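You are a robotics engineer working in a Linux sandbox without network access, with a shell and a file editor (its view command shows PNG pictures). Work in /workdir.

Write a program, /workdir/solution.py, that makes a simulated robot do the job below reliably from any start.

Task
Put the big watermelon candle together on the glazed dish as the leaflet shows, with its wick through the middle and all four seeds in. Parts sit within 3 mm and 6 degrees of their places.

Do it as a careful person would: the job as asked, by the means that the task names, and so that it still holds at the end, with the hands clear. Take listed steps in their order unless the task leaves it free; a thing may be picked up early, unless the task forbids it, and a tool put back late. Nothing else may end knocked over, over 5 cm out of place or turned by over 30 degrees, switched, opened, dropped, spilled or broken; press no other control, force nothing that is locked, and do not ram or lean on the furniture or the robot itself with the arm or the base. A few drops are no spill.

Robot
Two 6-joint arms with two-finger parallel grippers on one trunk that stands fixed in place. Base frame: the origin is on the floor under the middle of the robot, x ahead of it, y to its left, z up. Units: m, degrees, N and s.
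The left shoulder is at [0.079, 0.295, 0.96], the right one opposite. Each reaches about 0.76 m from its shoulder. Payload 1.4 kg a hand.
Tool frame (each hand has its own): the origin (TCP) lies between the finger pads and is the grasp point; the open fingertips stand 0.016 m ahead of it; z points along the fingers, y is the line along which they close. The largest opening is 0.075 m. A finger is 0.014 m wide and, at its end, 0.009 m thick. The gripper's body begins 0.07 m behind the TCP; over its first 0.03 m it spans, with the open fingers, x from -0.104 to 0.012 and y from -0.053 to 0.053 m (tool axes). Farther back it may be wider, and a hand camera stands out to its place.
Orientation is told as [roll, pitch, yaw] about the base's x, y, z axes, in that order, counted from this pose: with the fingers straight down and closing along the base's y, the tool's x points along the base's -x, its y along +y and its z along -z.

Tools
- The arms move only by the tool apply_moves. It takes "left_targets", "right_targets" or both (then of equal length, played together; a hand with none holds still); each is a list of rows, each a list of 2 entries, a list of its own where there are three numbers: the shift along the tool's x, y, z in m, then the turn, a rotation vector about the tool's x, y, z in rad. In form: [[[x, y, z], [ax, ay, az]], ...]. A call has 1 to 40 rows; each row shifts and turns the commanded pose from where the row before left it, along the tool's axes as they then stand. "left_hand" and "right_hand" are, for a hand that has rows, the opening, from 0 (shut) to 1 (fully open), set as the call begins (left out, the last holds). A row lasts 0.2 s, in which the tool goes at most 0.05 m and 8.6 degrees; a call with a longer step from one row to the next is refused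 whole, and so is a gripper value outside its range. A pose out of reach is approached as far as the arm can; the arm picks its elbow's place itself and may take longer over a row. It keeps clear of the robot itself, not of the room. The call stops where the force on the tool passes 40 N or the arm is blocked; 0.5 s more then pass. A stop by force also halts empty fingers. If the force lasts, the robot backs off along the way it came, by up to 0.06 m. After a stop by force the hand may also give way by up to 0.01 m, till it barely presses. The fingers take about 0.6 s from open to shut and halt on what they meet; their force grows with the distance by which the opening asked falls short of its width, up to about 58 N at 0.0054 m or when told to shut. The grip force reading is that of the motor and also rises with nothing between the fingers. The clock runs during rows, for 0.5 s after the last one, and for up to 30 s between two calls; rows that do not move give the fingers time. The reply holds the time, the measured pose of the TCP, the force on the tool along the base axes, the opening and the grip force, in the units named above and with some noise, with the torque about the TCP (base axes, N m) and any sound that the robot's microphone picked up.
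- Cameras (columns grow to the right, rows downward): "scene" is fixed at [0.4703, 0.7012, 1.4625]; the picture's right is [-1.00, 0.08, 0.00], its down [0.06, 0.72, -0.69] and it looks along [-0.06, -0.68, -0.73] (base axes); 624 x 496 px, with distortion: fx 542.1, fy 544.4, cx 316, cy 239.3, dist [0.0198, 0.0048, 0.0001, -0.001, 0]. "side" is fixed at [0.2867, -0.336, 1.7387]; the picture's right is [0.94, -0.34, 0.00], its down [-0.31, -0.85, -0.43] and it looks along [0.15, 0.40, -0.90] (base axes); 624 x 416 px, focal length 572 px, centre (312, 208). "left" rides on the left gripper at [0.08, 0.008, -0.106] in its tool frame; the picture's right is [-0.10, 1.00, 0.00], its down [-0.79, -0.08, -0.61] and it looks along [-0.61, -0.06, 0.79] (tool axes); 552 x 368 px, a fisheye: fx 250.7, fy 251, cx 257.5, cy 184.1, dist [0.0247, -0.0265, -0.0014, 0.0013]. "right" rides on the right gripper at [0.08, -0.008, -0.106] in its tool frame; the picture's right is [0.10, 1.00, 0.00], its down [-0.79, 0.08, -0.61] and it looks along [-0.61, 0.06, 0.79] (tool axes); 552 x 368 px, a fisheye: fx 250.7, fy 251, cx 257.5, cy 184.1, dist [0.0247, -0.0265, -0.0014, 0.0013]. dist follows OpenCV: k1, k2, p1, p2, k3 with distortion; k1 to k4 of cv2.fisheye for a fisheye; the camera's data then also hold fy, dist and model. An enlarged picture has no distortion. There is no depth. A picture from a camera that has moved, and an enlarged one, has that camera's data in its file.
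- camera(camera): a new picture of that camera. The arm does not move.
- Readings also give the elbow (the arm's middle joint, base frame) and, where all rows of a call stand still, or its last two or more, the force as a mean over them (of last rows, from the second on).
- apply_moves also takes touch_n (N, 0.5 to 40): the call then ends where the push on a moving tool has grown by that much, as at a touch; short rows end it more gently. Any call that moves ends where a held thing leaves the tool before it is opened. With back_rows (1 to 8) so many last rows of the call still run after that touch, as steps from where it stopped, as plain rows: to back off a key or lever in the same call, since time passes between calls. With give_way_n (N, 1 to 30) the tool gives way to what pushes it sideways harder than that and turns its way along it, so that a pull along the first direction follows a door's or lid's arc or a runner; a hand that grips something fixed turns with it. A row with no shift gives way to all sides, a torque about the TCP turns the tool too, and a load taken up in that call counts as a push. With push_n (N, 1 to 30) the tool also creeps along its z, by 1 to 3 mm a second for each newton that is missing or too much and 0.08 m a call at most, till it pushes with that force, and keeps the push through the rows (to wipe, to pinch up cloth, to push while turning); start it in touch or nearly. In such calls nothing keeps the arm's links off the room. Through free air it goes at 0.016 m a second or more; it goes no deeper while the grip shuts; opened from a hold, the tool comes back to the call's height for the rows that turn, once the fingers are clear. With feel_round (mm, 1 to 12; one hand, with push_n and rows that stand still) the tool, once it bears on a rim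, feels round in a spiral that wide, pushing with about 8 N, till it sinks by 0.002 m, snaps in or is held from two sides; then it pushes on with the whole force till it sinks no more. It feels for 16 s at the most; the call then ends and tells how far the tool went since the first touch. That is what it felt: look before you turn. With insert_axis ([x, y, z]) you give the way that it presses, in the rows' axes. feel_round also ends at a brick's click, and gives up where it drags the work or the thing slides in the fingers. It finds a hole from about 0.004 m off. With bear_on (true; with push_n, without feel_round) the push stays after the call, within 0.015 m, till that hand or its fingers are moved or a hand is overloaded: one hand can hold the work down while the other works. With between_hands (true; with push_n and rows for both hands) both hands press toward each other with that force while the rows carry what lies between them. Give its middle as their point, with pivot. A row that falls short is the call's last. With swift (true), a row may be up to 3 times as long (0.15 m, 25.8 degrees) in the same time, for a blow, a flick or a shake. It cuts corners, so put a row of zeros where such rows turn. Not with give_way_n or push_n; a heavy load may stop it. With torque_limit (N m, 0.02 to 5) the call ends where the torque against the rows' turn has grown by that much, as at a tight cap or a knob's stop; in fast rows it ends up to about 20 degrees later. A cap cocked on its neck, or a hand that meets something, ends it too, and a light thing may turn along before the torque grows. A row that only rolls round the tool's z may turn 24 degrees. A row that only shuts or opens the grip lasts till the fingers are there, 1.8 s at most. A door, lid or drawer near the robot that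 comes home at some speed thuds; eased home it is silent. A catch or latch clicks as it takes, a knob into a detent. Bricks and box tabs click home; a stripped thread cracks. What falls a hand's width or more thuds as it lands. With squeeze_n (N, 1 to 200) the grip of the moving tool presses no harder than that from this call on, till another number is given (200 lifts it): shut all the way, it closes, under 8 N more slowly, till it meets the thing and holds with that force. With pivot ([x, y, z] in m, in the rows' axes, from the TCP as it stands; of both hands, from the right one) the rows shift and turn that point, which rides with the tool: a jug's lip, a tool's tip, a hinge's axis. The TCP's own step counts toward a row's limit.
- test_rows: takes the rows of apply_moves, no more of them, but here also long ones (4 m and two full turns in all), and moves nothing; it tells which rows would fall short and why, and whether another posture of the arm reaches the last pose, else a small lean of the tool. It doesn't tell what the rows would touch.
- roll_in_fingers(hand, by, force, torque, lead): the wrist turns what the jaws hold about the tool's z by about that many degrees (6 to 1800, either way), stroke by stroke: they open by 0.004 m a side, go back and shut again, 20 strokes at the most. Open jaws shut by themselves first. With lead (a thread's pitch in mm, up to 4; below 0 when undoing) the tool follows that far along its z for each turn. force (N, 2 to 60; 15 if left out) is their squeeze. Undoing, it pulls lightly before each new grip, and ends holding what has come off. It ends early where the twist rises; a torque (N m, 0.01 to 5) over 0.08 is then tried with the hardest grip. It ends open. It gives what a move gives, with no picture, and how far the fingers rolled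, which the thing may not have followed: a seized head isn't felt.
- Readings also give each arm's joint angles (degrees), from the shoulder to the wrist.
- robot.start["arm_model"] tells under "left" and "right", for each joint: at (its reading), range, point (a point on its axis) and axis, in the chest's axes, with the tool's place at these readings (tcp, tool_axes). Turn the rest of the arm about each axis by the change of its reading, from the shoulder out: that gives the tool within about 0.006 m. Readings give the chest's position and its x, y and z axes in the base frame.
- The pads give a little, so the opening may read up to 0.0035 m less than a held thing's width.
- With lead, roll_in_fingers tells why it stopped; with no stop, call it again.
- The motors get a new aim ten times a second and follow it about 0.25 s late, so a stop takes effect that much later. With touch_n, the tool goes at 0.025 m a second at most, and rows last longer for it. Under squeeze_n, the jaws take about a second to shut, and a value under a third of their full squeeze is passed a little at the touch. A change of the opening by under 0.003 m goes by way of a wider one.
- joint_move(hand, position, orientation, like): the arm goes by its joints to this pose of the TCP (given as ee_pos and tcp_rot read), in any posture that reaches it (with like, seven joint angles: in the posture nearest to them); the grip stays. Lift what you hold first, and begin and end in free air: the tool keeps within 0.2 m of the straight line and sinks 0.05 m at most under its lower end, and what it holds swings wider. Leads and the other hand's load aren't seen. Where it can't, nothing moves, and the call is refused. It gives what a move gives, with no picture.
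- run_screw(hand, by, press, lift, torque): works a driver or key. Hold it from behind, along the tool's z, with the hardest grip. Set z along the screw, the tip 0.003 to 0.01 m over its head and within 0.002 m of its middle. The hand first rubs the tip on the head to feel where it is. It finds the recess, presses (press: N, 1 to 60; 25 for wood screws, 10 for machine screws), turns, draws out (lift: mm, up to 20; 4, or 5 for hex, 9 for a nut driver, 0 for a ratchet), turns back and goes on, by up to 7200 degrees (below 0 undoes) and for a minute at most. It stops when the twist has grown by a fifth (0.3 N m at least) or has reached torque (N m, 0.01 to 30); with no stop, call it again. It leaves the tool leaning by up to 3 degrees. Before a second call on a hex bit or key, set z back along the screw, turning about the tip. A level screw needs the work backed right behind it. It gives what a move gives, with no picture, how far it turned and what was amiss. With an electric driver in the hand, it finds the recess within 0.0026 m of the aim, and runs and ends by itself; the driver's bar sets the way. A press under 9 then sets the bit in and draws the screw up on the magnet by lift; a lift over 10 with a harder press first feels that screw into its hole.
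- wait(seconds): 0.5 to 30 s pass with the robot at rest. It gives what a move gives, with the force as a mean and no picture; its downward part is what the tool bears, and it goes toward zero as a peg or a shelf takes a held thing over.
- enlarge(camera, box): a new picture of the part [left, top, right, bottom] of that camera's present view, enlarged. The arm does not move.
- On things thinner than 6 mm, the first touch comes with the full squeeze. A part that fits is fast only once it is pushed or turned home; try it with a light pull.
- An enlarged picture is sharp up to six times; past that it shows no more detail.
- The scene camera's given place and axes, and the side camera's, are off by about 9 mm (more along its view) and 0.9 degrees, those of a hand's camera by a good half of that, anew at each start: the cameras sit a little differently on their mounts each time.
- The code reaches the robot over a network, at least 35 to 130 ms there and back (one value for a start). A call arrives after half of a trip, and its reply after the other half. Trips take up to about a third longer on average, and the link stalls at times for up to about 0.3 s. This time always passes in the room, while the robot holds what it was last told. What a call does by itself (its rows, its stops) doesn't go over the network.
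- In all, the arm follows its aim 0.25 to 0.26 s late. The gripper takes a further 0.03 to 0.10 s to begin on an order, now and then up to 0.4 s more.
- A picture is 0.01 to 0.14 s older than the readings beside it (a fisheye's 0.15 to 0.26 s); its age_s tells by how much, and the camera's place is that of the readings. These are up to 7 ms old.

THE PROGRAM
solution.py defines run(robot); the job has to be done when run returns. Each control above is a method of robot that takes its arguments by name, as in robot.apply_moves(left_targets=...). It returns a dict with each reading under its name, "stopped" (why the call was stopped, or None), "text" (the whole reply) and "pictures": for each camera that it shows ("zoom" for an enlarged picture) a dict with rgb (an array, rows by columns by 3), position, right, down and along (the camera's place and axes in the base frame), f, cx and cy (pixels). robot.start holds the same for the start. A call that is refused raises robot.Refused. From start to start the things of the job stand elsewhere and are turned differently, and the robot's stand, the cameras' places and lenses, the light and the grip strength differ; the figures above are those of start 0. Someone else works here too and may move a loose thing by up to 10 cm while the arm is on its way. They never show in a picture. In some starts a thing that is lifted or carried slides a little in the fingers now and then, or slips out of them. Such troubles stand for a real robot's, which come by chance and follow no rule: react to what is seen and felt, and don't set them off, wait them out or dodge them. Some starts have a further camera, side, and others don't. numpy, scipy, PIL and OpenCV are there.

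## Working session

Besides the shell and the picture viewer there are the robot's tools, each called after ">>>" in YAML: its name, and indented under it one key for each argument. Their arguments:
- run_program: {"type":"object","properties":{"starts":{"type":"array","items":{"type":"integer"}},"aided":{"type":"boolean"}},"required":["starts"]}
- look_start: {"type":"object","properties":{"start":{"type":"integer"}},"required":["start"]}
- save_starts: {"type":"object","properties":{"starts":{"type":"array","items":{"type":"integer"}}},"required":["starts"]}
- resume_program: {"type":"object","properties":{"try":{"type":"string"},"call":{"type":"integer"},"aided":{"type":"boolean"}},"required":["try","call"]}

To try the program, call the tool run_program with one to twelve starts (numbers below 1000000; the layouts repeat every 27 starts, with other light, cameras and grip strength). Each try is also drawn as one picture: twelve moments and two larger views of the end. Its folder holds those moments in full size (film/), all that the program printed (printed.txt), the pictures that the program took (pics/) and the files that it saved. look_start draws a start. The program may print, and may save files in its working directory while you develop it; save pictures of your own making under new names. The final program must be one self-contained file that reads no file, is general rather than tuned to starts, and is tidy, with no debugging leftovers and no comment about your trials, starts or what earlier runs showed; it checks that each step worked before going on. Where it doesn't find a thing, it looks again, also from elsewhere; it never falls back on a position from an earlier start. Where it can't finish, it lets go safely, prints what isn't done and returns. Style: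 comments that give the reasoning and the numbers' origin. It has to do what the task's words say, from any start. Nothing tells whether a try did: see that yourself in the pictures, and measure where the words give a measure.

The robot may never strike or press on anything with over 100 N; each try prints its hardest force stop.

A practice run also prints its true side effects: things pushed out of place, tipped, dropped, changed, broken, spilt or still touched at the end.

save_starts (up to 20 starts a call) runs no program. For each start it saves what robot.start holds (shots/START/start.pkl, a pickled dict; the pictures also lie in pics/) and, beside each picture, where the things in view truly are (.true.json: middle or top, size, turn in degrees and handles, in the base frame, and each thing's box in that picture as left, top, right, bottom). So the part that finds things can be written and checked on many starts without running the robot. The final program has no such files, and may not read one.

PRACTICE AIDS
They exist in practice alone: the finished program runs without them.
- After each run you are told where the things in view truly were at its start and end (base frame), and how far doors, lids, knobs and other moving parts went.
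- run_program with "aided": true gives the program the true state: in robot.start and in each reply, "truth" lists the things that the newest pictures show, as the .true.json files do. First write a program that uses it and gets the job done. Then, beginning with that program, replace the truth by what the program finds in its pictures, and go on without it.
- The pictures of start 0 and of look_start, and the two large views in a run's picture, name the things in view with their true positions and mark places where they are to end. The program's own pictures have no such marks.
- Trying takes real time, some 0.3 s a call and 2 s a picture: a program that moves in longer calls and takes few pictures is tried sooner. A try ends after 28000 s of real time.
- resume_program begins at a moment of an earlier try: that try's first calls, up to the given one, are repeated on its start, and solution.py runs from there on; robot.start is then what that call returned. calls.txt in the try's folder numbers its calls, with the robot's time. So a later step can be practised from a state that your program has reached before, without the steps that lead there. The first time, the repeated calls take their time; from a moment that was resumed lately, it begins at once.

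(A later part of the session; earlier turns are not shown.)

```bash
cd /workdir; wc -l src/*.py; cat src/j_job.py
```

```text
   175 src/a_geometry.py
   292 src/b_vision.py
   235 src/c_shapes.py
   321 src/d_arm.py
   157 src/e_room.py
   336 src/f_planner.py
   123 src/g_spot.py
   332 src/h_eyes.py
   289 src/i_hands.py
   379 src/j_job.py
    15 src/z_run.py
  2654 total
# ---------------------------------------------------------------------------------------------
# The job
# ---------------------------------------------------------------------------------------------

# Poses from which the left hand looks; the right hand's are their mirror images.
OVERLOOK = [(0.33, 0.17, 0.95, -25), (0.30, 0.10, 0.97, 0), (0.36, 0.14, 0.97, -60)]
# From the dish: x, y, the height, the heading and the pitch. They turn every joint well, as the
# calibration needs, and see each place from several sides.
SURVEY = [(-0.09, 0.14, 0.95, -25, 5), (-0.03, 0.10, 0.90, 0, 0), (-0.01, 0.03, 0.87, -95, 12),
          (0.09, 0.06, 0.88, -20, 25), (0.0, 0.06, 0.87, 40, 18), (0.06, 0.26, 0.88, 0, 20),
          (0.03, 0.27, 0.87, 75, 5), (-0.05, 0.30, 0.89, -65, 10), (-0.05, 0.27, 0.90, 0, -5)]
# The leaflet's steps after the dish, which is there already, and what each part goes on.
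ORDER = [RIND, PITH, WICK, HEART] + [SEED] * 4
BASES = {RIND: DISH, PITH: RIND, WICK: PITH, HEART: PITH, SEED: HEART}


def pockets_of(heart):
    """The four seeds' poses, each with its tip toward the wick."""
    return [heart.pose @ spin("z", k * math.pi / 2) @ shift(HEART.POCKET_RADIUS, 0, SEED.seat)
            @ spin("z", math.pi) for k in range(4)]


class Job:
    def __init__(self, robot):
        self.robot = robot
        self.arms = [Arm(robot, hand) for hand in SIDE]
        for arm in self.arms:
            arm.take_aim()
            arm.open_to(MAX_OPENING)
            arm.glide(arm.joints(PARKING[arm.hand]))
        self.room = Room(self.find_board())
        self.eyes = Eyes(self.room)
        self.hands = Hands(self.room, self.arms, self.eyes)
        self.leads = {}     # for each shape, further places where it may have been spotted
        self.vain_searches = collections.Counter()
        self.upset = False  # whether the last step failed halfway
        self.inspected = False  # whether the finished candle has had its last look

    def find_board(self):
        """The board's middle, by the dish on it, seen from high over anything on the table."""
        for (x, y, z, heading), arm in itertools.product(OVERLOOK, self.arms):
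            side = SIDE[arm.hand]
            arm.glide(arm.joints(shift(x, side * y, z) @ tool_turn(side * heading * DEG, 5 * DEG)))
            picture = arm.look()
            dish = spot_dish(picture)
            if dish is not None:
                room = Room(np.array([dish[0], dish[1], BOARD_TOP]) - DISH_ON_BOARD)
                Eyes(room).find_grey(arm, picture)
                if Eyes(room).take_bearings(arm, picture, arm.links):
                    # The shoulder's seeming shift is the board's; the calibration starts anew.
                    board = room.board - np.append(arm.calibration.errors[6:8], 0)
                    arm.calibration = Calibration(arm.hand, arm.calibration.mount)
                    return board
            arm.glide(arm.joints(PARKING[arm.hand]))
        raise Trouble("the dish and its board are not to be seen")

    def survey_poses(self, arm):
        side, planner = SIDE[arm.hand], Planner(self.room, self.arms)
        for x, y, z, heading, pitch in SURVEY:
            place = self.room.board + DISH_ON_BOARD + [x, side * y, z - BOARD_TOP]
            inward = unit((arm_root(arm.hand) - place) * [1, 1, 0])
            for pull, more in sorted(itertools.product(np.arange(0, 0.2, 0.01), (0, 8, 16)),
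                                     key=lambda pair: pair[0] + 0.004 * pair[1]):
                tool = shift(*place + pull * inward) @ tool_turn(side * heading * DEG, (pitch + more) * DEG)
                if planner.joint_strain(arm, tool) < 2 and planner.clearance(arm, tool, MAX_OPENING) > 0.04:
                    yield tool
                    break

    def survey(self):
        """Calibrates both arms; gives wide pictures of everything on the table."""
        pictures = []
        for arm in self.arms:
            waiting, mounted = [], bool(arm.calibration.sights)
            arm.open_to(MAX_OPENING)
            for tool in self.survey_poses(arm):
                self.hands.go(arm, tool)
                if not mounted:
                    self.eyes.find_grey(arm, arm.look())
                    mounted = self.eyes.find_mount(arm)
                    if not mounted:
                        continue
                waiting.append((arm.look(), arm.links))
                if self.eyes.take_bearings(arm, *waiting[-1]):
                    pictures.append(waiting.pop()[0])
            pictures += [picture for picture, links in waiting
                         if self.eyes.take_bearings(arm, picture, links)]
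            if len(arm.calibration.sights) < 5:
                raise Trouble(f"the {arm.hand} camera does not make out the board")
        return pictures

    # Finding the parts

    def parts_of(self, shape):
        return [part for part in self.room.parts if part.shape is shape]

    def take_stock(self):
        """Spots the parts, the big ones first, as they hide the small ones."""
        pictures = self.survey()
        for shape in (RIND, HEART, PITH):
            self.leads[shape] = candidates(self.room, pictures, shape)
            for pose in self.leads[shape]:
                part = Part(shape, pose)
                whole = [each for each in pictures if each.sees(each.pixels(part.solid)).mean() > 0.9]
                whole.sort(key=lambda picture: length(picture.eye - part.middle))
                if any(self.eyes.recognise(part, picture) for picture in whole[:3]):
                    self.room.parts.append(part)
                    break
        self.eyes.find_leaflet(pictures)
        for shape in (SEED, WICK):
            self.leads[shape] = candidates(self.room, pictures, shape)
            for _ in range(min(len(self.leads[shape]), ORDER.count(shape))):
                self.room.parts.append(Part(shape, self.leads[shape].pop(0)))

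    def examine(self, part):
        """Looks closely at a part from side after side, till its pose is sure; tells if it is there.

        A seed is so small and glossy that a wrong pose can fit one picture as well as the right
        one, and the right one only poorly. So what counts most for it is that two pictures agree.
        """
        shape, found, sure = part.shape, [], []
        views = self.hands.views(part.middle, 0.055 + shape.radius + shape.height / 4, 4, *part.seen_from)
        for view, arm in enumerate(views):
            self.hands.look(arm)
            picture = arm.zoom(part.solid, 8 * MM + 0.3 * shape.radius)
            support = self.eyes.recognise(part, picture, 0.55 if shape is SEED else RECOGNISED)
            if support:
                alike = [each for each in found if shape.looks_alike(each[1], part.pose)]
                found.append((support, part.pose, [arm.camera]))
                sure = alike + found[-1:] if alike or shape is not SEED else []
            if sure or view and not found:
                break
        support, part.pose, part.seen_from = max(sure or found or [(0, part.pose, [])], key=lambda each: each[0])
        part.checked, part.doubted = bool(sure) or support > RECOGNISED, not sure
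        part.lost = not part.checked
        return part.checked

    def _leads(self, shape, lost):
        """Where to look for a part: round where it was lost, then ever more widely."""
        if lost is not None:
            place = lost.middle * [1, 1, 0] + BOARD_TOP * UP
            pictures = [self.hands.look(arm) for arm in self.hands.views(place, 0.15, 4)]
            near = [pose for pose in candidates(self.room, pictures, shape)
                    if length(pose[:3, 3] - place) < 0.25]
            yield from near[:3]
        leads, self.leads[shape] = self.leads[shape], []
        yield from leads[:3]
        yield from candidates(self.room, self.survey(), shape)[:4]

    def search(self, shape, lost=None):
        """Finds a part of this shape that is not on the map."""
        for pose in self._leads(shape, lost):
            part = Part(shape, pose)
            self.room.parts.append(part)
            try:
                found = self.examine(part)
            finally:
                self.room.parts.remove(part)
            if found:
                self.room.parts.append(part)
                break
        else:
            self.vain_searches[shape] += 1
        self.room.parts = [each for each in self.room.parts if each is not lost]
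        if self.vain_searches[shape] == 3:
            raise NotFound(f"the {shape.name} is not to be found")

    def bring_map_up_to_date(self, shape):
        """Sees to it that all parts are on the map, and that the loose ones of this shape are measured.

        A part that is not found holds up the work only when it is needed, as it may be hidden
        behind another till then.
        """
        for _ in range(12):
            lost = [part for part in self.room.parts if part.lost]
            loose = [part for part in self.parts_of(shape) if part.base is None]
            missing = [each for each in ORDER if len(self.parts_of(each)) < ORDER.count(each)
                       and (not self.vain_searches[each] or each is shape and not loose)]
            unchecked = [part for part in loose if not part.checked]
            if lost:
                self.search(lost[0].shape, lost[0])
            elif missing:
                self.search(missing[0])
            elif unchecked:
                part = min(unchecked, key=lambda part: length(part.middle - self.busy_arm().tool[:3, 3]))
                self.examine(part)
            else:
                return
        raise Trouble("the parts are not where they are seen")

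    # Building

    def busy_arm(self):
        return min(self.arms, key=is_parked)

    def goals(self, shape, base):
        """A function that lists the (pose, cost) places on the base for a part at some pose."""
        # It goes on the dish's axis as far as its play allows (2.2 mm for the rind, 1.3 mm for
        # the others), so that the small misses don't add up.
        inward = gap(base.pose, self.room.dish.pose)[:3] * [1, 1, 0]
        seat = shift(*carry(base.pose, [0, 0, shape.seat]) + unit(inward) * min(length(inward), 0.8 * MM))

        def cost(yaw):
            # A hand turns by 90 degrees either way, so pockets in line with an arm are best filled.
            return (shape is HEART) * sum(
                math.sin(2 * (yaw - bearing(seat[:3, 3] - arm_root(hand)))) ** 2 for hand in SIDE)

        return lambda pose: [(seat @ spin("z", yaw), cost(yaw)) for yaw in bearing(pose[:, 0]) + HEADINGS]

    def next_seed(self, heart, rise):
        """The seed and pocket to begin with, so that all pairs together are easiest."""
        seeds = self.parts_of(SEED)
        pockets = [pocket for pocket in pockets_of(heart) if all(
            length(gap(pocket, seed.pose)[:3]) > 0.01 for seed in seeds if seed.base)]
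        costs = {}
        for seed in (seed for seed in seeds if seed.base is None):
            planner = Planner(self.room, self.arms, seed)
            costs[seed] = [planner.finish(seed.pose, lambda _, pocket=pocket: [(pocket, 0)], rise)[0]
                           for pocket in pockets]
        pairings = [list(zip(costs, order)) for order in itertools.permutations(range(len(pockets)))]
        pairs = min(pairings, key=lambda pairs: sum(min(costs[seed][k], 15) for seed, k in pairs))
        seed, k = min(pairs, key=lambda pair: min(costs[pair[0]][pair[1]], 15)
                      + 20 * length(pair[0].middle - self.busy_arm().tool[:3, 3]))
        return seed, lambda _: [(pockets[k], 0)]

    def move_one(self, shape, base):
        """Moves a loose part of the shape onto the base, or to a place on the way there."""
        in_the_way = [base] + (self.parts_of(WICK) if shape is HEART else [])
        rise = max(part.top for part in in_the_way) - base.pose[2, 3] - shape.seat + 10 * MM
        if shape is SEED:
            part, goals = self.next_seed(base, rise)
        else:
            part, goals = self.parts_of(shape)[0], self.goals(shape, base)
        hold, end, final = Planner(self.room, self.arms, part).transfer(goals, rise)
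        self.hands.take(part, hold)
        if final:
            self.hands.put(hold.arm, end, rise, base)
            for wick in in_the_way[1:]:  # it should now stand out of the heart's hole
                wick.pose = shift(*gap(wick.pose, part.pose)[:2]) @ wick.pose
            self.check_seats([part] + in_the_way[1:], hold.arm)
        else:
            self.hands.put_down(hold.arm, end)

    def clear_away(self, part):
        """Takes a part out of the candle again and puts it on the board."""
        hold, end, _ = Planner(self.room, self.arms, part).transfer(lambda _: [], HOVER)
        self.hands.take(part, hold)
        self.hands.put_down(hold.arm, end)

    # Checking

    def seat_of(self, part):
        """The pose that a part in the candle should have."""
        base = part.base
        if part.shape is SEED:
            return min(pockets_of(base), key=lambda pocket: length(gap(pocket, part.pose)[:3]))
        return shift(*carry(base.pose, [0, 0, part.shape.seat])) @ spin("z", bearing(part.pose[:, 0]))

    def is_off(self, part, pose):
        """The task allows 3 mm and 6 degrees; the measure is good to a sixth of that."""
        off = gap(self.seat_of(part), pose)
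        if part.shape is WICK:
            return length(off[:2]) > 5 * MM  # the heart's funnel takes in nearly twice that
        if part.shape is SEED:
            return length(off[:2]) > 2.6 * MM or abs(off[5]) > 5 * DEG
        return length(off[:2]) > 2.8 * MM  # more than its play, so it has caught on something

    def check_seats(self, parts, *arms):
        """Measures parts in the candle: with the arms that are over it, then from other sides."""
        poor = {part: [] for part in parts}
        others = self.hands.views(parts[0].middle, 0.1, 3, *(arm.camera for arm in arms))
        for view, arm in enumerate(itertools.chain(arms, others)):
            if view >= len(arms):
                self.hands.look(arm)
            frames = [part.base if part.shape is SEED else self.room.dish for part in poor]
            picture = arm.zoom(np.vstack([part.solid for part in [*poor, *frames]]), 3 * MM)
            for part in list(poor):
                fit = self.eyes.seated_fit(part, picture)
                print(" ", part.shape.name, fit and (f"{fit.support:.2f}", gap(self.seat_of(part), fit.pose) / spread_of(1, 1, 1)))
                if fit and self.is_off(part, fit.pose):
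                    poor[part].append(fit)
                elif fit:
                    self.room.move(part, fit.pose)
                    part.checked = True
                    del poor[part]
            if not poor:
                return
        for part, fits in poor.items():
            part.base, part.lost, part.checked = None, not fits, True
            if fits:
                part.pose = max(fits, key=support_of).pose
        raise Trouble("not in place: " + ", ".join(part.shape.name for part in poor))

    def doubt_the_top(self):
        """Has the uppermost parts of the candle checked anew."""
        for part in self.placed():
            part.checked &= any(other.base is part for other in self.room.parts)

    def recover(self):
        """After a step has failed: nothing in the fingers, and these clear of everything."""
        for arm in self.arms:
            arm.take_aim()
            if not is_parked(arm):
                arm.mishaps.append(arm.tool)
            if arm.held:
                self.hands.put_down(arm, Planner(self.room, self.arms, arm.held).aside(arm))
            elif not is_parked(arm):
                near = [top for x, y, radius, top in self.room.posts()
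                        if length(arm.tool[:2, 3] - [x, y]) < radius + 0.05]
                self.hands.withdraw(arm, max(near, default=BOARD_TOP))

    # The whole

    def placed(self):
        return sorted((part for part in self.room.parts if part.base),
                      key=lambda part: ORDER.index(part.shape))

    def to_do(self):
        placed = collections.Counter(part.shape for part in self.placed())
        return list((collections.Counter(ORDER) - placed).elements())

    def finish_off(self):
        """The seeds push the candle about as they go in, and the parts' plays add up to over 3 mm."""
        heart = self.parts_of(HEART)[0]
        for _ in range(4):
            self.check_seats([heart])
            if length(gap(self.room.dish.pose, heart.pose)[:2]) < 1.5 * MM:
                break
            self.hands.centre(heart)
        self.doubt_the_top()  # a later seed's fingers may also have met an earlier one

    def advance(self):
        """Does what is next; tells whether there was anything left to do."""
        if self.upset:
            self.recover()
            self.upset = False
        placed, to_do = self.placed(), self.to_do()
        if not to_do and not self.inspected:
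            self.finish_off()
        self.inspected = not to_do
        unchecked = [part for part in placed if not part.checked]
        if unchecked:
            self.check_seats(unchecked)
        elif to_do and placed and ORDER.index(placed[-1].shape) > ORDER.index(to_do[0]):
            self.clear_away(placed[-1])
        elif to_do:
            self.bring_map_up_to_date(to_do[0])
            self.move_one(to_do[0], self.parts_of(BASES[to_do[0]])[0])
        return bool(unchecked or to_do)

    def build(self):
        """Works till the candle is done, or till forty steps in a row have brought it no further."""
        fewest, steps = len(ORDER), 0
        while steps < 40:
            try:
                if not self.advance():
                    return
            except NotFound:
                raise
            except Trouble as trouble:
                print(trouble)
                self.upset = True
                if any(length((arm.tool[:3, 3] - self.room.dish.middle)[:2]) < 0.12 for arm in self.arms):
                    self.doubt_the_top()
            left = len(self.to_do())
            fewest, steps = min(fewest, left), steps + 1 if left >= fewest else 0
        raise Trouble("the steps keep failing")

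    def leave(self):
        """Lets go safely of whatever is held, and takes the hands clear."""
        for _ in range(3):
            try:
                if self.upset:
                    self.recover()
                for arm in self.arms:
                    self.hands.park(arm)
                return
            except Trouble as trouble:
                print(trouble)
                self.upset = True
```

```bash
cd /workdir; cat src/h_eyes.py src/z_run.py
```

```text
# ---------------------------------------------------------------------------------------------
# Measuring with the hands' cameras
# ---------------------------------------------------------------------------------------------

RECOGNISED = 0.68  # a support that a model seldom gets from anything but its part


def covariance_along(frame, spread):
    turn = np.kron(np.eye(2), frame[:3, :3])
    return turn @ np.diag(np.square(spread)) @ turn.T


class Eyes:
    def __init__(self, room):
        self.room = room

    # Calibration

    def find_mount(self, arm):
        """The open fingers show how the camera sits on the hand."""
        tips = np.vstack([FINGER_LINE * [1, side, 1] + [0, side * MAX_OPENING / 2, 0]
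                          for side in (1, -1)])[[1, 4, 7, 9, 12, 15]]
        picture = arm.zoom(carry(arm.tool, tips), 8 * MM, masked=False)
        picture.pose = arm.calibration.mount
        fit = Fit([picture], finger_edges, np.eye(4), spread_of(4, 4, 0.4), 12 * MM)
        if fit.support > 0.6:
            arm.calibration.mount = inverse(fit.pose) @ arm.calibration.mount
        return fit.support > 0.6

    def find_grey(self, arm, picture):
        """Takes the board's colour as the measure for this camera's colours."""
        pixels = picture.pixels(level_grid((-0.12, 0.12), (-0.3, 0.3), 0, 0.01) + self.room.board)
        grey = np.median(sample(picture.colours, pixels[picture.sees(pixels)]), 0)
        arm.grey, picture.colours = arm.grey * grey, picture.colours / grey.astype(np.float32)

    def take_bearings(self, arm, picture, links):
        """Finds the camera from the landmarks in a wide picture, and calibrates the arm by it."""
        room, calibration = self.room, arm.calibration
        picture.pose = calibration.tool(links) @ calibration.mount
        doubt = calibration.doubt(links)
        # The landmarks are moved in place of the camera, in a frame that has it at its origin.
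        frame = shift(*picture.eye)

        def edges(eye):
            return [edge.moved(inverse(frame) @ pose)
                    for pose, edges_of in ((room.dish.pose, DISH.edges), (shift(*room.board), board_edges))
                    for edge in edges_of(carry(inverse(pose) @ frame, eye))]

        guesses = [frame]
        if not calibration.sights:
            # Readings may be off by 6 degrees. Start from the likeliest pose that brings the dish
            # to where it is seen, and from others along the three ways that then stay most open.
            dish = spot_dish(picture)
            if dish is None:
                return False
            known, seen = room.dish.middle - picture.eye, unit(dish - picture.eye)
            across = np.linalg.svd(seen[None])[2][1:]
            slopes = np.hstack([across, np.cross(known, across)])
            gain = doubt @ slopes.T @ np.linalg.inv(slopes @ doubt @ slopes.T + np.eye(2) * 1e-5)
            likeliest = -gain @ across @ known
            variances, ways = np.linalg.eigh((doubt - gain @ slopes @ doubt)[3:, 3:])
            guesses = [nudged(frame, likeliest)] + [
                nudged(frame, likeliest + side * np.append(np.cross(known, turn), turn))
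                for turn in (ways * np.sqrt(variances)).T for side in (1.4, -1.4)]
        # Three standard deviations of the camera's turn, at the usual 0.3 m, and some more.
        reach = min(0.03, 0.9 * math.sqrt(np.trace(doubt[3:, 3:])) + 3 * MM)
        view = picture.without([part.solid for part in room.parts if part is not room.dish])
        fit = max((Fit([view], edges, guess, doubt, reach) for guess in guesses), key=support_of)
        if fit.seen < 40 or fit.support < (0.6 if calibration.sights else 0.7):
            return False
        picture.pose = frame @ inverse(fit.pose) @ picture.pose
        calibration.add(links, picture.pose, fit.information)
        return True

    def follow_dish(self, picture):
        """If a wide picture shows that the dish has been pushed, puts it there on the map."""
        dish = self.room.dish
        if unit(picture.eye - dish.middle)[2] < 0.65:  # a flatter view can err by a centimetre
            return
        fit = self.fit(dish, picture, self.at_rest(dish, 3), 5 * MM)
        place = spot_dish(picture) if fit.seen >= 50 and fit.support < 0.5 else None
        if place is not None:
            fit = self.fit(dish, picture, self.at_rest(dish, 8), 15 * MM, shift(*place[:2], BOARD_TOP))
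        # Up to 3.5 mm may be the camera's own error.
        if fit.seen >= 50 and fit.support > 0.75 and length(gap(dish.pose, fit.pose)[:2]) > 3.5 * MM:
            self.room.move(dish, shift(*fit.pose[:2, 3], BOARD_TOP))

    def find_leaflet(self, pictures):
        """Where its foot runs decides how near to it a part can be taken."""
        room = self.room
        nearest = sorted(pictures, key=lambda picture: length(picture.eye - room.leaflet[:3, 3]))
        fit = Fit([self.unhidden(picture, room.dish) for picture in nearest[:8]], leaflet_edges,
                  room.leaflet, np.array([12 * MM] + [1e-5] * 4 + [2 * DEG]), 22 * MM)
        # If it is not made out, it is taken to be as near as it may be.
        room.leaflet = fit.pose if fit.support > 0.5 else shift(x=-0.02) @ room.leaflet

    # Parts

    def unhidden(self, picture, part):
        """The picture without the things that may stand in front of this part."""
        dish = self.room.dish
        solids = self.room.board_before(part.middle, picture.eye) if part.pose[2, 3] < BOARD_TOP else []
        for other in self.room.parts:
            if other is part or other.lost or part.is_in(other):
                continue
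            if (other is dish or part.shape is WICK) and other.is_under(part):
                continue
            solid = other.solid
            if other.base is not None:  # only what stands out of its base
                solid[:, 2] = np.maximum(solid[:, 2], other.base.top)
            nearer = length(other.middle - picture.eye) < length(part.middle - picture.eye)
            if (part is dish or solid[:, 2].min() > part.middle[2]
                    or nearer and other.top > part.pose[2, 3] + 8 * MM):
                solids.append(solid)
        return picture.without(solids)

    def share_in_view(self, part, camera):
        """About how much of a part's height a camera sees over the board's edge."""
        solid, eye = part.solid, camera[:3, 3]
        crossing = solid + (eye - solid) * np.maximum(0, BOARD_TOP - solid[:, 2:]) / (eye[2] - solid[:, 2:])
        return 1 - np.mean((solid[:, 2] < BOARD_TOP - 1 * MM) & (self.room.level_at(crossing) == BOARD_TOP))

    def fit(self, part, picture, spread, reach, guess=None):
        """Fits a part to a picture, starting from where it is believed to be."""
        shape, guess = part.shape, part.pose if guess is None else guess
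        cover = -math.inf  # the height up to which it is sunk in something
        bowls = []
        if shape is WICK:
            cover = max([other.top for other in self.room.round_about(part, HEART)], default=cover)
            bowls = self.room.round_about(part, PITH)
        elif part.base is not None:
            cover = part.base.top
        elif shape is SEED and is_upright(guess) and self.room.off_rack(guess[:3, 3]) < 0:
            cover = BOARD_TOP + RACK_SOLID[:, 2].max()

        def in_sight(points):
            free = points[:, 2] > cover + 1.5 * MM
            for bowl in bowls:  # what is down in it is seen only through its mouth
                depth = np.maximum(0, bowl.top - points[:, 2:])
                crossing = points + (picture.eye - points) * depth / (picture.eye[2] - points[:, 2:])
                free &= (depth[:, 0] == 0) | (length(crossing[:, :2] - bowl.pose[:2, 3]) < PITH.hollow - 1.5 * MM)
            return free

        def edges(eye):
            found = shape.edges(eye) + (shape.pocket_edges() if part.pockets_known else [])
            found = [edge.only(in_sight(carry(guess, edge.points))) for edge in found]
            return [edge for edge in found if len(edge.points)]

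        return Fit([self.unhidden(picture, part)], edges, guess, spread, reach)

    def fit_again(self, part, picture, spread, reach):
        """The same with further tries from nearby, in case it catches on a shadow's edge."""
        fit = self.fit(part, picture, spread, reach)
        for x, y in ((0, 0), (1, 0), (0, 1), (-1, 0), (0, -1)):
            if fit.support < 0.72:
                guess = shift(x * reach / 3, y * reach / 3) @ part.pose
                fit = max(fit, self.fit(part, picture, spread, reach / 2, guess), key=support_of)
        return fit

    @staticmethod
    def at_rest(part, across, turn=6.0):
        """How far a part that stands or lies may be from where it is believed to be."""
        upright = is_upright(part.pose)
        if upright and part.shape.is_round and not part.pockets_known:
            turn = 0.01  # nothing shows it
        return np.append(spread_of(across, 0.6, 0.5 if upright else 1.2)[:5], turn * DEG)

    def _guesses(self, part, eye):
        """The ways in which a spotted part may stand or lie; the usual ones come first."""
        shape, place = part.shape, part.middle
        if shape is WICK and not is_upright(part.pose):
            return [[part.pose @ shift(z=along * MM) for along in (0, -5, 5)]]
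        # Near the board's edge it may be on the other level, along the same line of sight.
        level = place[2] = self.room.level_at(place)
        other = place + (eye - part.middle) * (TABLE_TOP + BOARD_TOP - 2 * level) / (eye - part.middle)[2]
        places = [place] + [other] * int(self.room.can_stand_at(other, 6 * MM))
        turns = [spin("z", heading) for heading in HEADINGS[::2]]
        attitudes = [turns[:1 if shape.is_round else None]] + [
            [turn @ attitude for turn in turns] for attitude in shape.fallen]
        return [[standing_at(place, turn, shape) for place in places for turn in each]
                for each in attitudes]

    def _unlikely(self, part):
        """The support that a pose loses if it has no ground under it, or lies within the board."""
        grounded = self.room.can_stand_at(np.append(part.middle[:2], part.solid[:, 2].min()), 3 * MM)
        sunk = -self.room.off_board(part.solid).min() * (part.shape is SEED)  # a bigger part may lean on it
        return 0.1 * (not grounded) + 0.25 * ramp(sunk, 1.5 * MM, 4 * MM)

    def _best_guess(self, part, picture):
        for hole in self.room.board + RACK_HOLES:
            if part.shape is SEED and length((hole - part.middle)[:2]) < 0.011:
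                # A wider search would catch on the dark hole's outline.
                part.pose = shift(*hole) @ spin("z", math.pi)
                return self.fit_again(part, picture, self.at_rest(part, 1.5, 3), 2.5 * MM)
        fits = []
        for rank, guesses in enumerate(self._guesses(part, picture.eye)):
            for part.pose in guesses:
                fit = self.fit(part, picture, self.at_rest(part, 8, 15),
                               min(0.025, 3 * MM + 0.4 * part.shape.radius))
                part.pose = fit.pose
                fit.support = (fit.seen >= 30) * fit.support - 0.04 * min(rank, 2) - self._unlikely(part)
                fits.append(fit)
            if max(map(support_of, fits)) > 0.85:
                break
        return max(fits, key=support_of)

    def recognise(self, part, picture, enough=RECOGNISED):
        """Measures how a spotted part stands or lies. Gives the fit's support, or 0 if it is not there."""
        shape, spotted = part.shape, part.pose
        part.pockets_known = False
        best = self._best_guess(part, picture)
        if 0.3 < best.support < 0.93:  # from a truer place, a guess that was lost may do better
            part.pose = best.pose
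            best = max(best, self._best_guess(part, picture), key=support_of)
        if shape is SEED and best.support < 0.8:  # it may be farther off than a fit reaches
            part.pose = shift(*self._darkest_near(part, spotted, picture)) @ spotted
            best = max(best, self._best_guess(part, picture), key=support_of)
        part.pose = best.pose
        found = best.support > enough and not any(
            other is not part and other.checked and not other.lost and other.shape is shape
            and length(other.middle - part.middle) < 6 * MM for other in self.room.parts)
        if found and shape is SEED:
            found = self._is_dark_all_over(part, self.unhidden(picture, part))
        if found and shape is SEED and not is_upright(part.pose) and part.pose[0, 2] > 0:
            # Its ends are alike, and a hand best stands it up by the one toward the robot.
            part.pose = part.pose @ shift(z=shape.height) @ spin("x", math.pi)
        if found and shape is HEART and is_upright(part.pose):
            self.find_pockets(part, picture)
        part.pose, part.checked = part.pose if found else spotted, found
        return found * best.support

    def _darkest_near(self, seed, pose, picture):
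        """The level shift from a seed's pose to where the picture looks most like one."""
        shifts = level_grid((-0.03, 0.03), (-0.03, 0.03), 0, 1 * MM)
        score = votes([self.unhidden(picture, seed)], MARKS[SEED][0], shifts + carry(pose, SEED.middle))
        return shifts.reshape(-1, 3)[(score - 10 * length(shifts)).argmax()]

    @staticmethod
    def _is_dark_all_over(seed, picture):
        """The rack's holes have much of a seed's outline, but only their middles are dark."""
        inside, near, far = (picture.silhouette(seed.solid, margin * MM * picture.scale_at(seed.middle))
                             > picture.hidden for margin in (0, 1.5, 4))
        light, around = picture.colours.max(-1), far & ~near
        return (inside.any() and around.any()
                and np.percentile(light[inside], 85) < 0.85 * np.percentile(light[around], 70))

    def find_pockets(self, heart, picture):
        """Turns the heart's pose so that its four pockets lie where the picture is darkest."""
        picture = self.unhidden(picture, heart)
        points = np.stack([circle(radius * MM, HEART.height) for radius in (17, 19, 21, 23)])
        pixels = picture.pixels(carry(heart.pose, points))
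        red, seen = sample(picture.colours, pixels)[..., 0], picture.sees(pixels)
        if seen.mean() > 0.5:
            waves = np.exp(4j * np.arctan2(points[..., 1], points[..., 0]))[seen]
            heart.pose = heart.pose @ spin("z", np.angle(np.sum((red[seen].mean() - red[seen]) * waves)) / 4)
            heart.pockets_known = True

    @staticmethod
    def is_askew(seed, picture):
        """Whether the fingers have turned a seed till one of its long flanks lies on a pad."""
        spread = covariance_along(seed.pose, [1 * MM, 0.4 * MM, 0.5 * MM, 0.5 * DEG, 1 * DEG, 1 * DEG])
        poses = [seed.pose @ shift(*SEED.FLATS) @ spin("z", turn * DEG) @ shift(*-SEED.FLATS)
                 for turn in (0, 21.5, -21.5)]
        square, *turned = (Fit([picture], SEED.edges, pose, spread, 1.5 * MM).support for pose in poses)
        return max(turned) > max(square, 0.72)

    @staticmethod
    def seed_shift(seed, picture):
        """How far a seed held by its flats is seen from where it is believed to be, or None.

        The fingers hide its sides, so only its ends are looked for, along its middle line. That
        gives the shift across the line of sight.
        """
        ray, across = unit(seed.middle - picture.eye), seed.pose[:3, 1]
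        way = unit(np.cross(across, ray))
        way *= -np.sign(way @ picture.pose[:3, 1])  # from its cap toward its foot
        line = carry(seed.pose, SEED.solid * [1, 0, 1]) - picture.eye
        line = line / (line @ ray)[:, None] * length(seed.middle - picture.eye)
        cap, foot = line[(line @ way).argmin()], line[(line @ way).argmax()]
        size = round(length(foot - cap) / (0.1 * MM))  # the line is sampled each 0.1 mm
        points = picture.eye + cap + np.outer(np.arange(-80, size + 95) / size, foot - cap)
        # The darkest of some parallel lines finds its thin tip.
        pixels = picture.pixels(points + np.outer(np.linspace(-0.8, 0.8, 5) * MM, across)[:, None])
        colours = sample(picture.colours, pixels) + 0.1
        light = np.log(colours.max(-1).min(0))
        black = (tone(colours - 0.1, "dark") * (1 - ramp(colours.max(-1) / colours.min(-1), 1.5, 2.2))).max(0)

        def mean(values, first, count):
            sums = np.cumsum(values)
            return (sums[first + count] - sums[first]) / count

        # It is glossy: seen from its tip, its foot mirrors the ground, so only the cap's end tells.
        # Seen from behind, the cap may mirror the lamp, but the rest is black, unlike the pocket.
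        caps = np.arange(10, 155)
        score = mean(light, caps - 8, 8) - mean(light, caps, 8)
        if ray @ seed.pose[:3, 0] > 0:
            score = (np.minimum(score, 0.5) + mean(black, caps + size - 25, 25)
                     - mean(black, caps + size, 15) + 2 * (mean(black, caps, size) - 0.8))
        shifts = (caps - 79.5) * 0.1 * MM
        best = (score - 0.2 * ramp(np.abs(shifts), 1.2 * MM, 2 * MM)).argmax()  # mostly it stays
        return shifts[best] * way if score[best] > 0.3 else None

    def seated_fit(self, part, picture):
        """Where a picture shows the part resting flat on its base, or None if it does not."""
        base, dish, seat = part.base, self.room.dish, inverse(part.base.pose) @ part.pose
        # The dish tells the camera's pose, so that all in the candle is measured against it.
        fit = self.fit(dish, picture, self.at_rest(dish, 2), 3 * MM)
        if fit.support > 0.55:
            picture.pose = dish.pose @ inverse(fit.pose) @ picture.pose
        flat = np.array([1, 1, 0.3, 0.3, 0.3, 1])
        if base is not dish:
            fit = self.fit(base, picture, self.at_rest(base, 2) * flat, 3 * MM)
            if fit.support > 0.55:
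                self.room.move(base, fit.pose)
        part.pose = base.pose @ seat
        fit = self.fit(part, picture, self.at_rest(part, 2, 4) * flat, 4 * MM)
        # The wick's place shows only by its disc, unless it stands in the heart's hole.
        enough = 75 if part.shape is WICK and not self.room.round_about(part, HEART) else 8
        return fit if fit.support > 0.65 and fit.seen >= enough else None

    def is_gone(self, part, picture):
        """Whether a wide picture has a good view of a standing part's place, and shows it empty."""
        mark, place = MARKS[part.shape][0], part.pose[:3, 3]
        picture = self.unhidden(picture, part)
        half, ray = mark.beside[-1][1] * MM + 0.004, part.middle - picture.eye
        grid = level_grid((-half, half), (-half, half), mark.height * MM, half / 20) + place
        if (not is_upright(part.pose) or length(ray) > 0.33 or ray[2] > -0.7 * length(ray)
                or picture.sees(picture.pixels(grid)).mean() < 0.75):
            return False
        return votes([picture], mark, grid)[16:25, 16:25].max() < 0.1




def run(robot):
    job = None
    try:
        job = Job(robot)
        job.take_stock()
        job.build()
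    except Trouble as trouble:
        print(f"Giving up, as {trouble}.")
    if job:
        job.leave()
    to_do = job.to_do() if job else ORDER
    print("Not in the candle: " + ", ".join(shape.name for shape in to_do) if to_do
          else "The candle is put together.")
```

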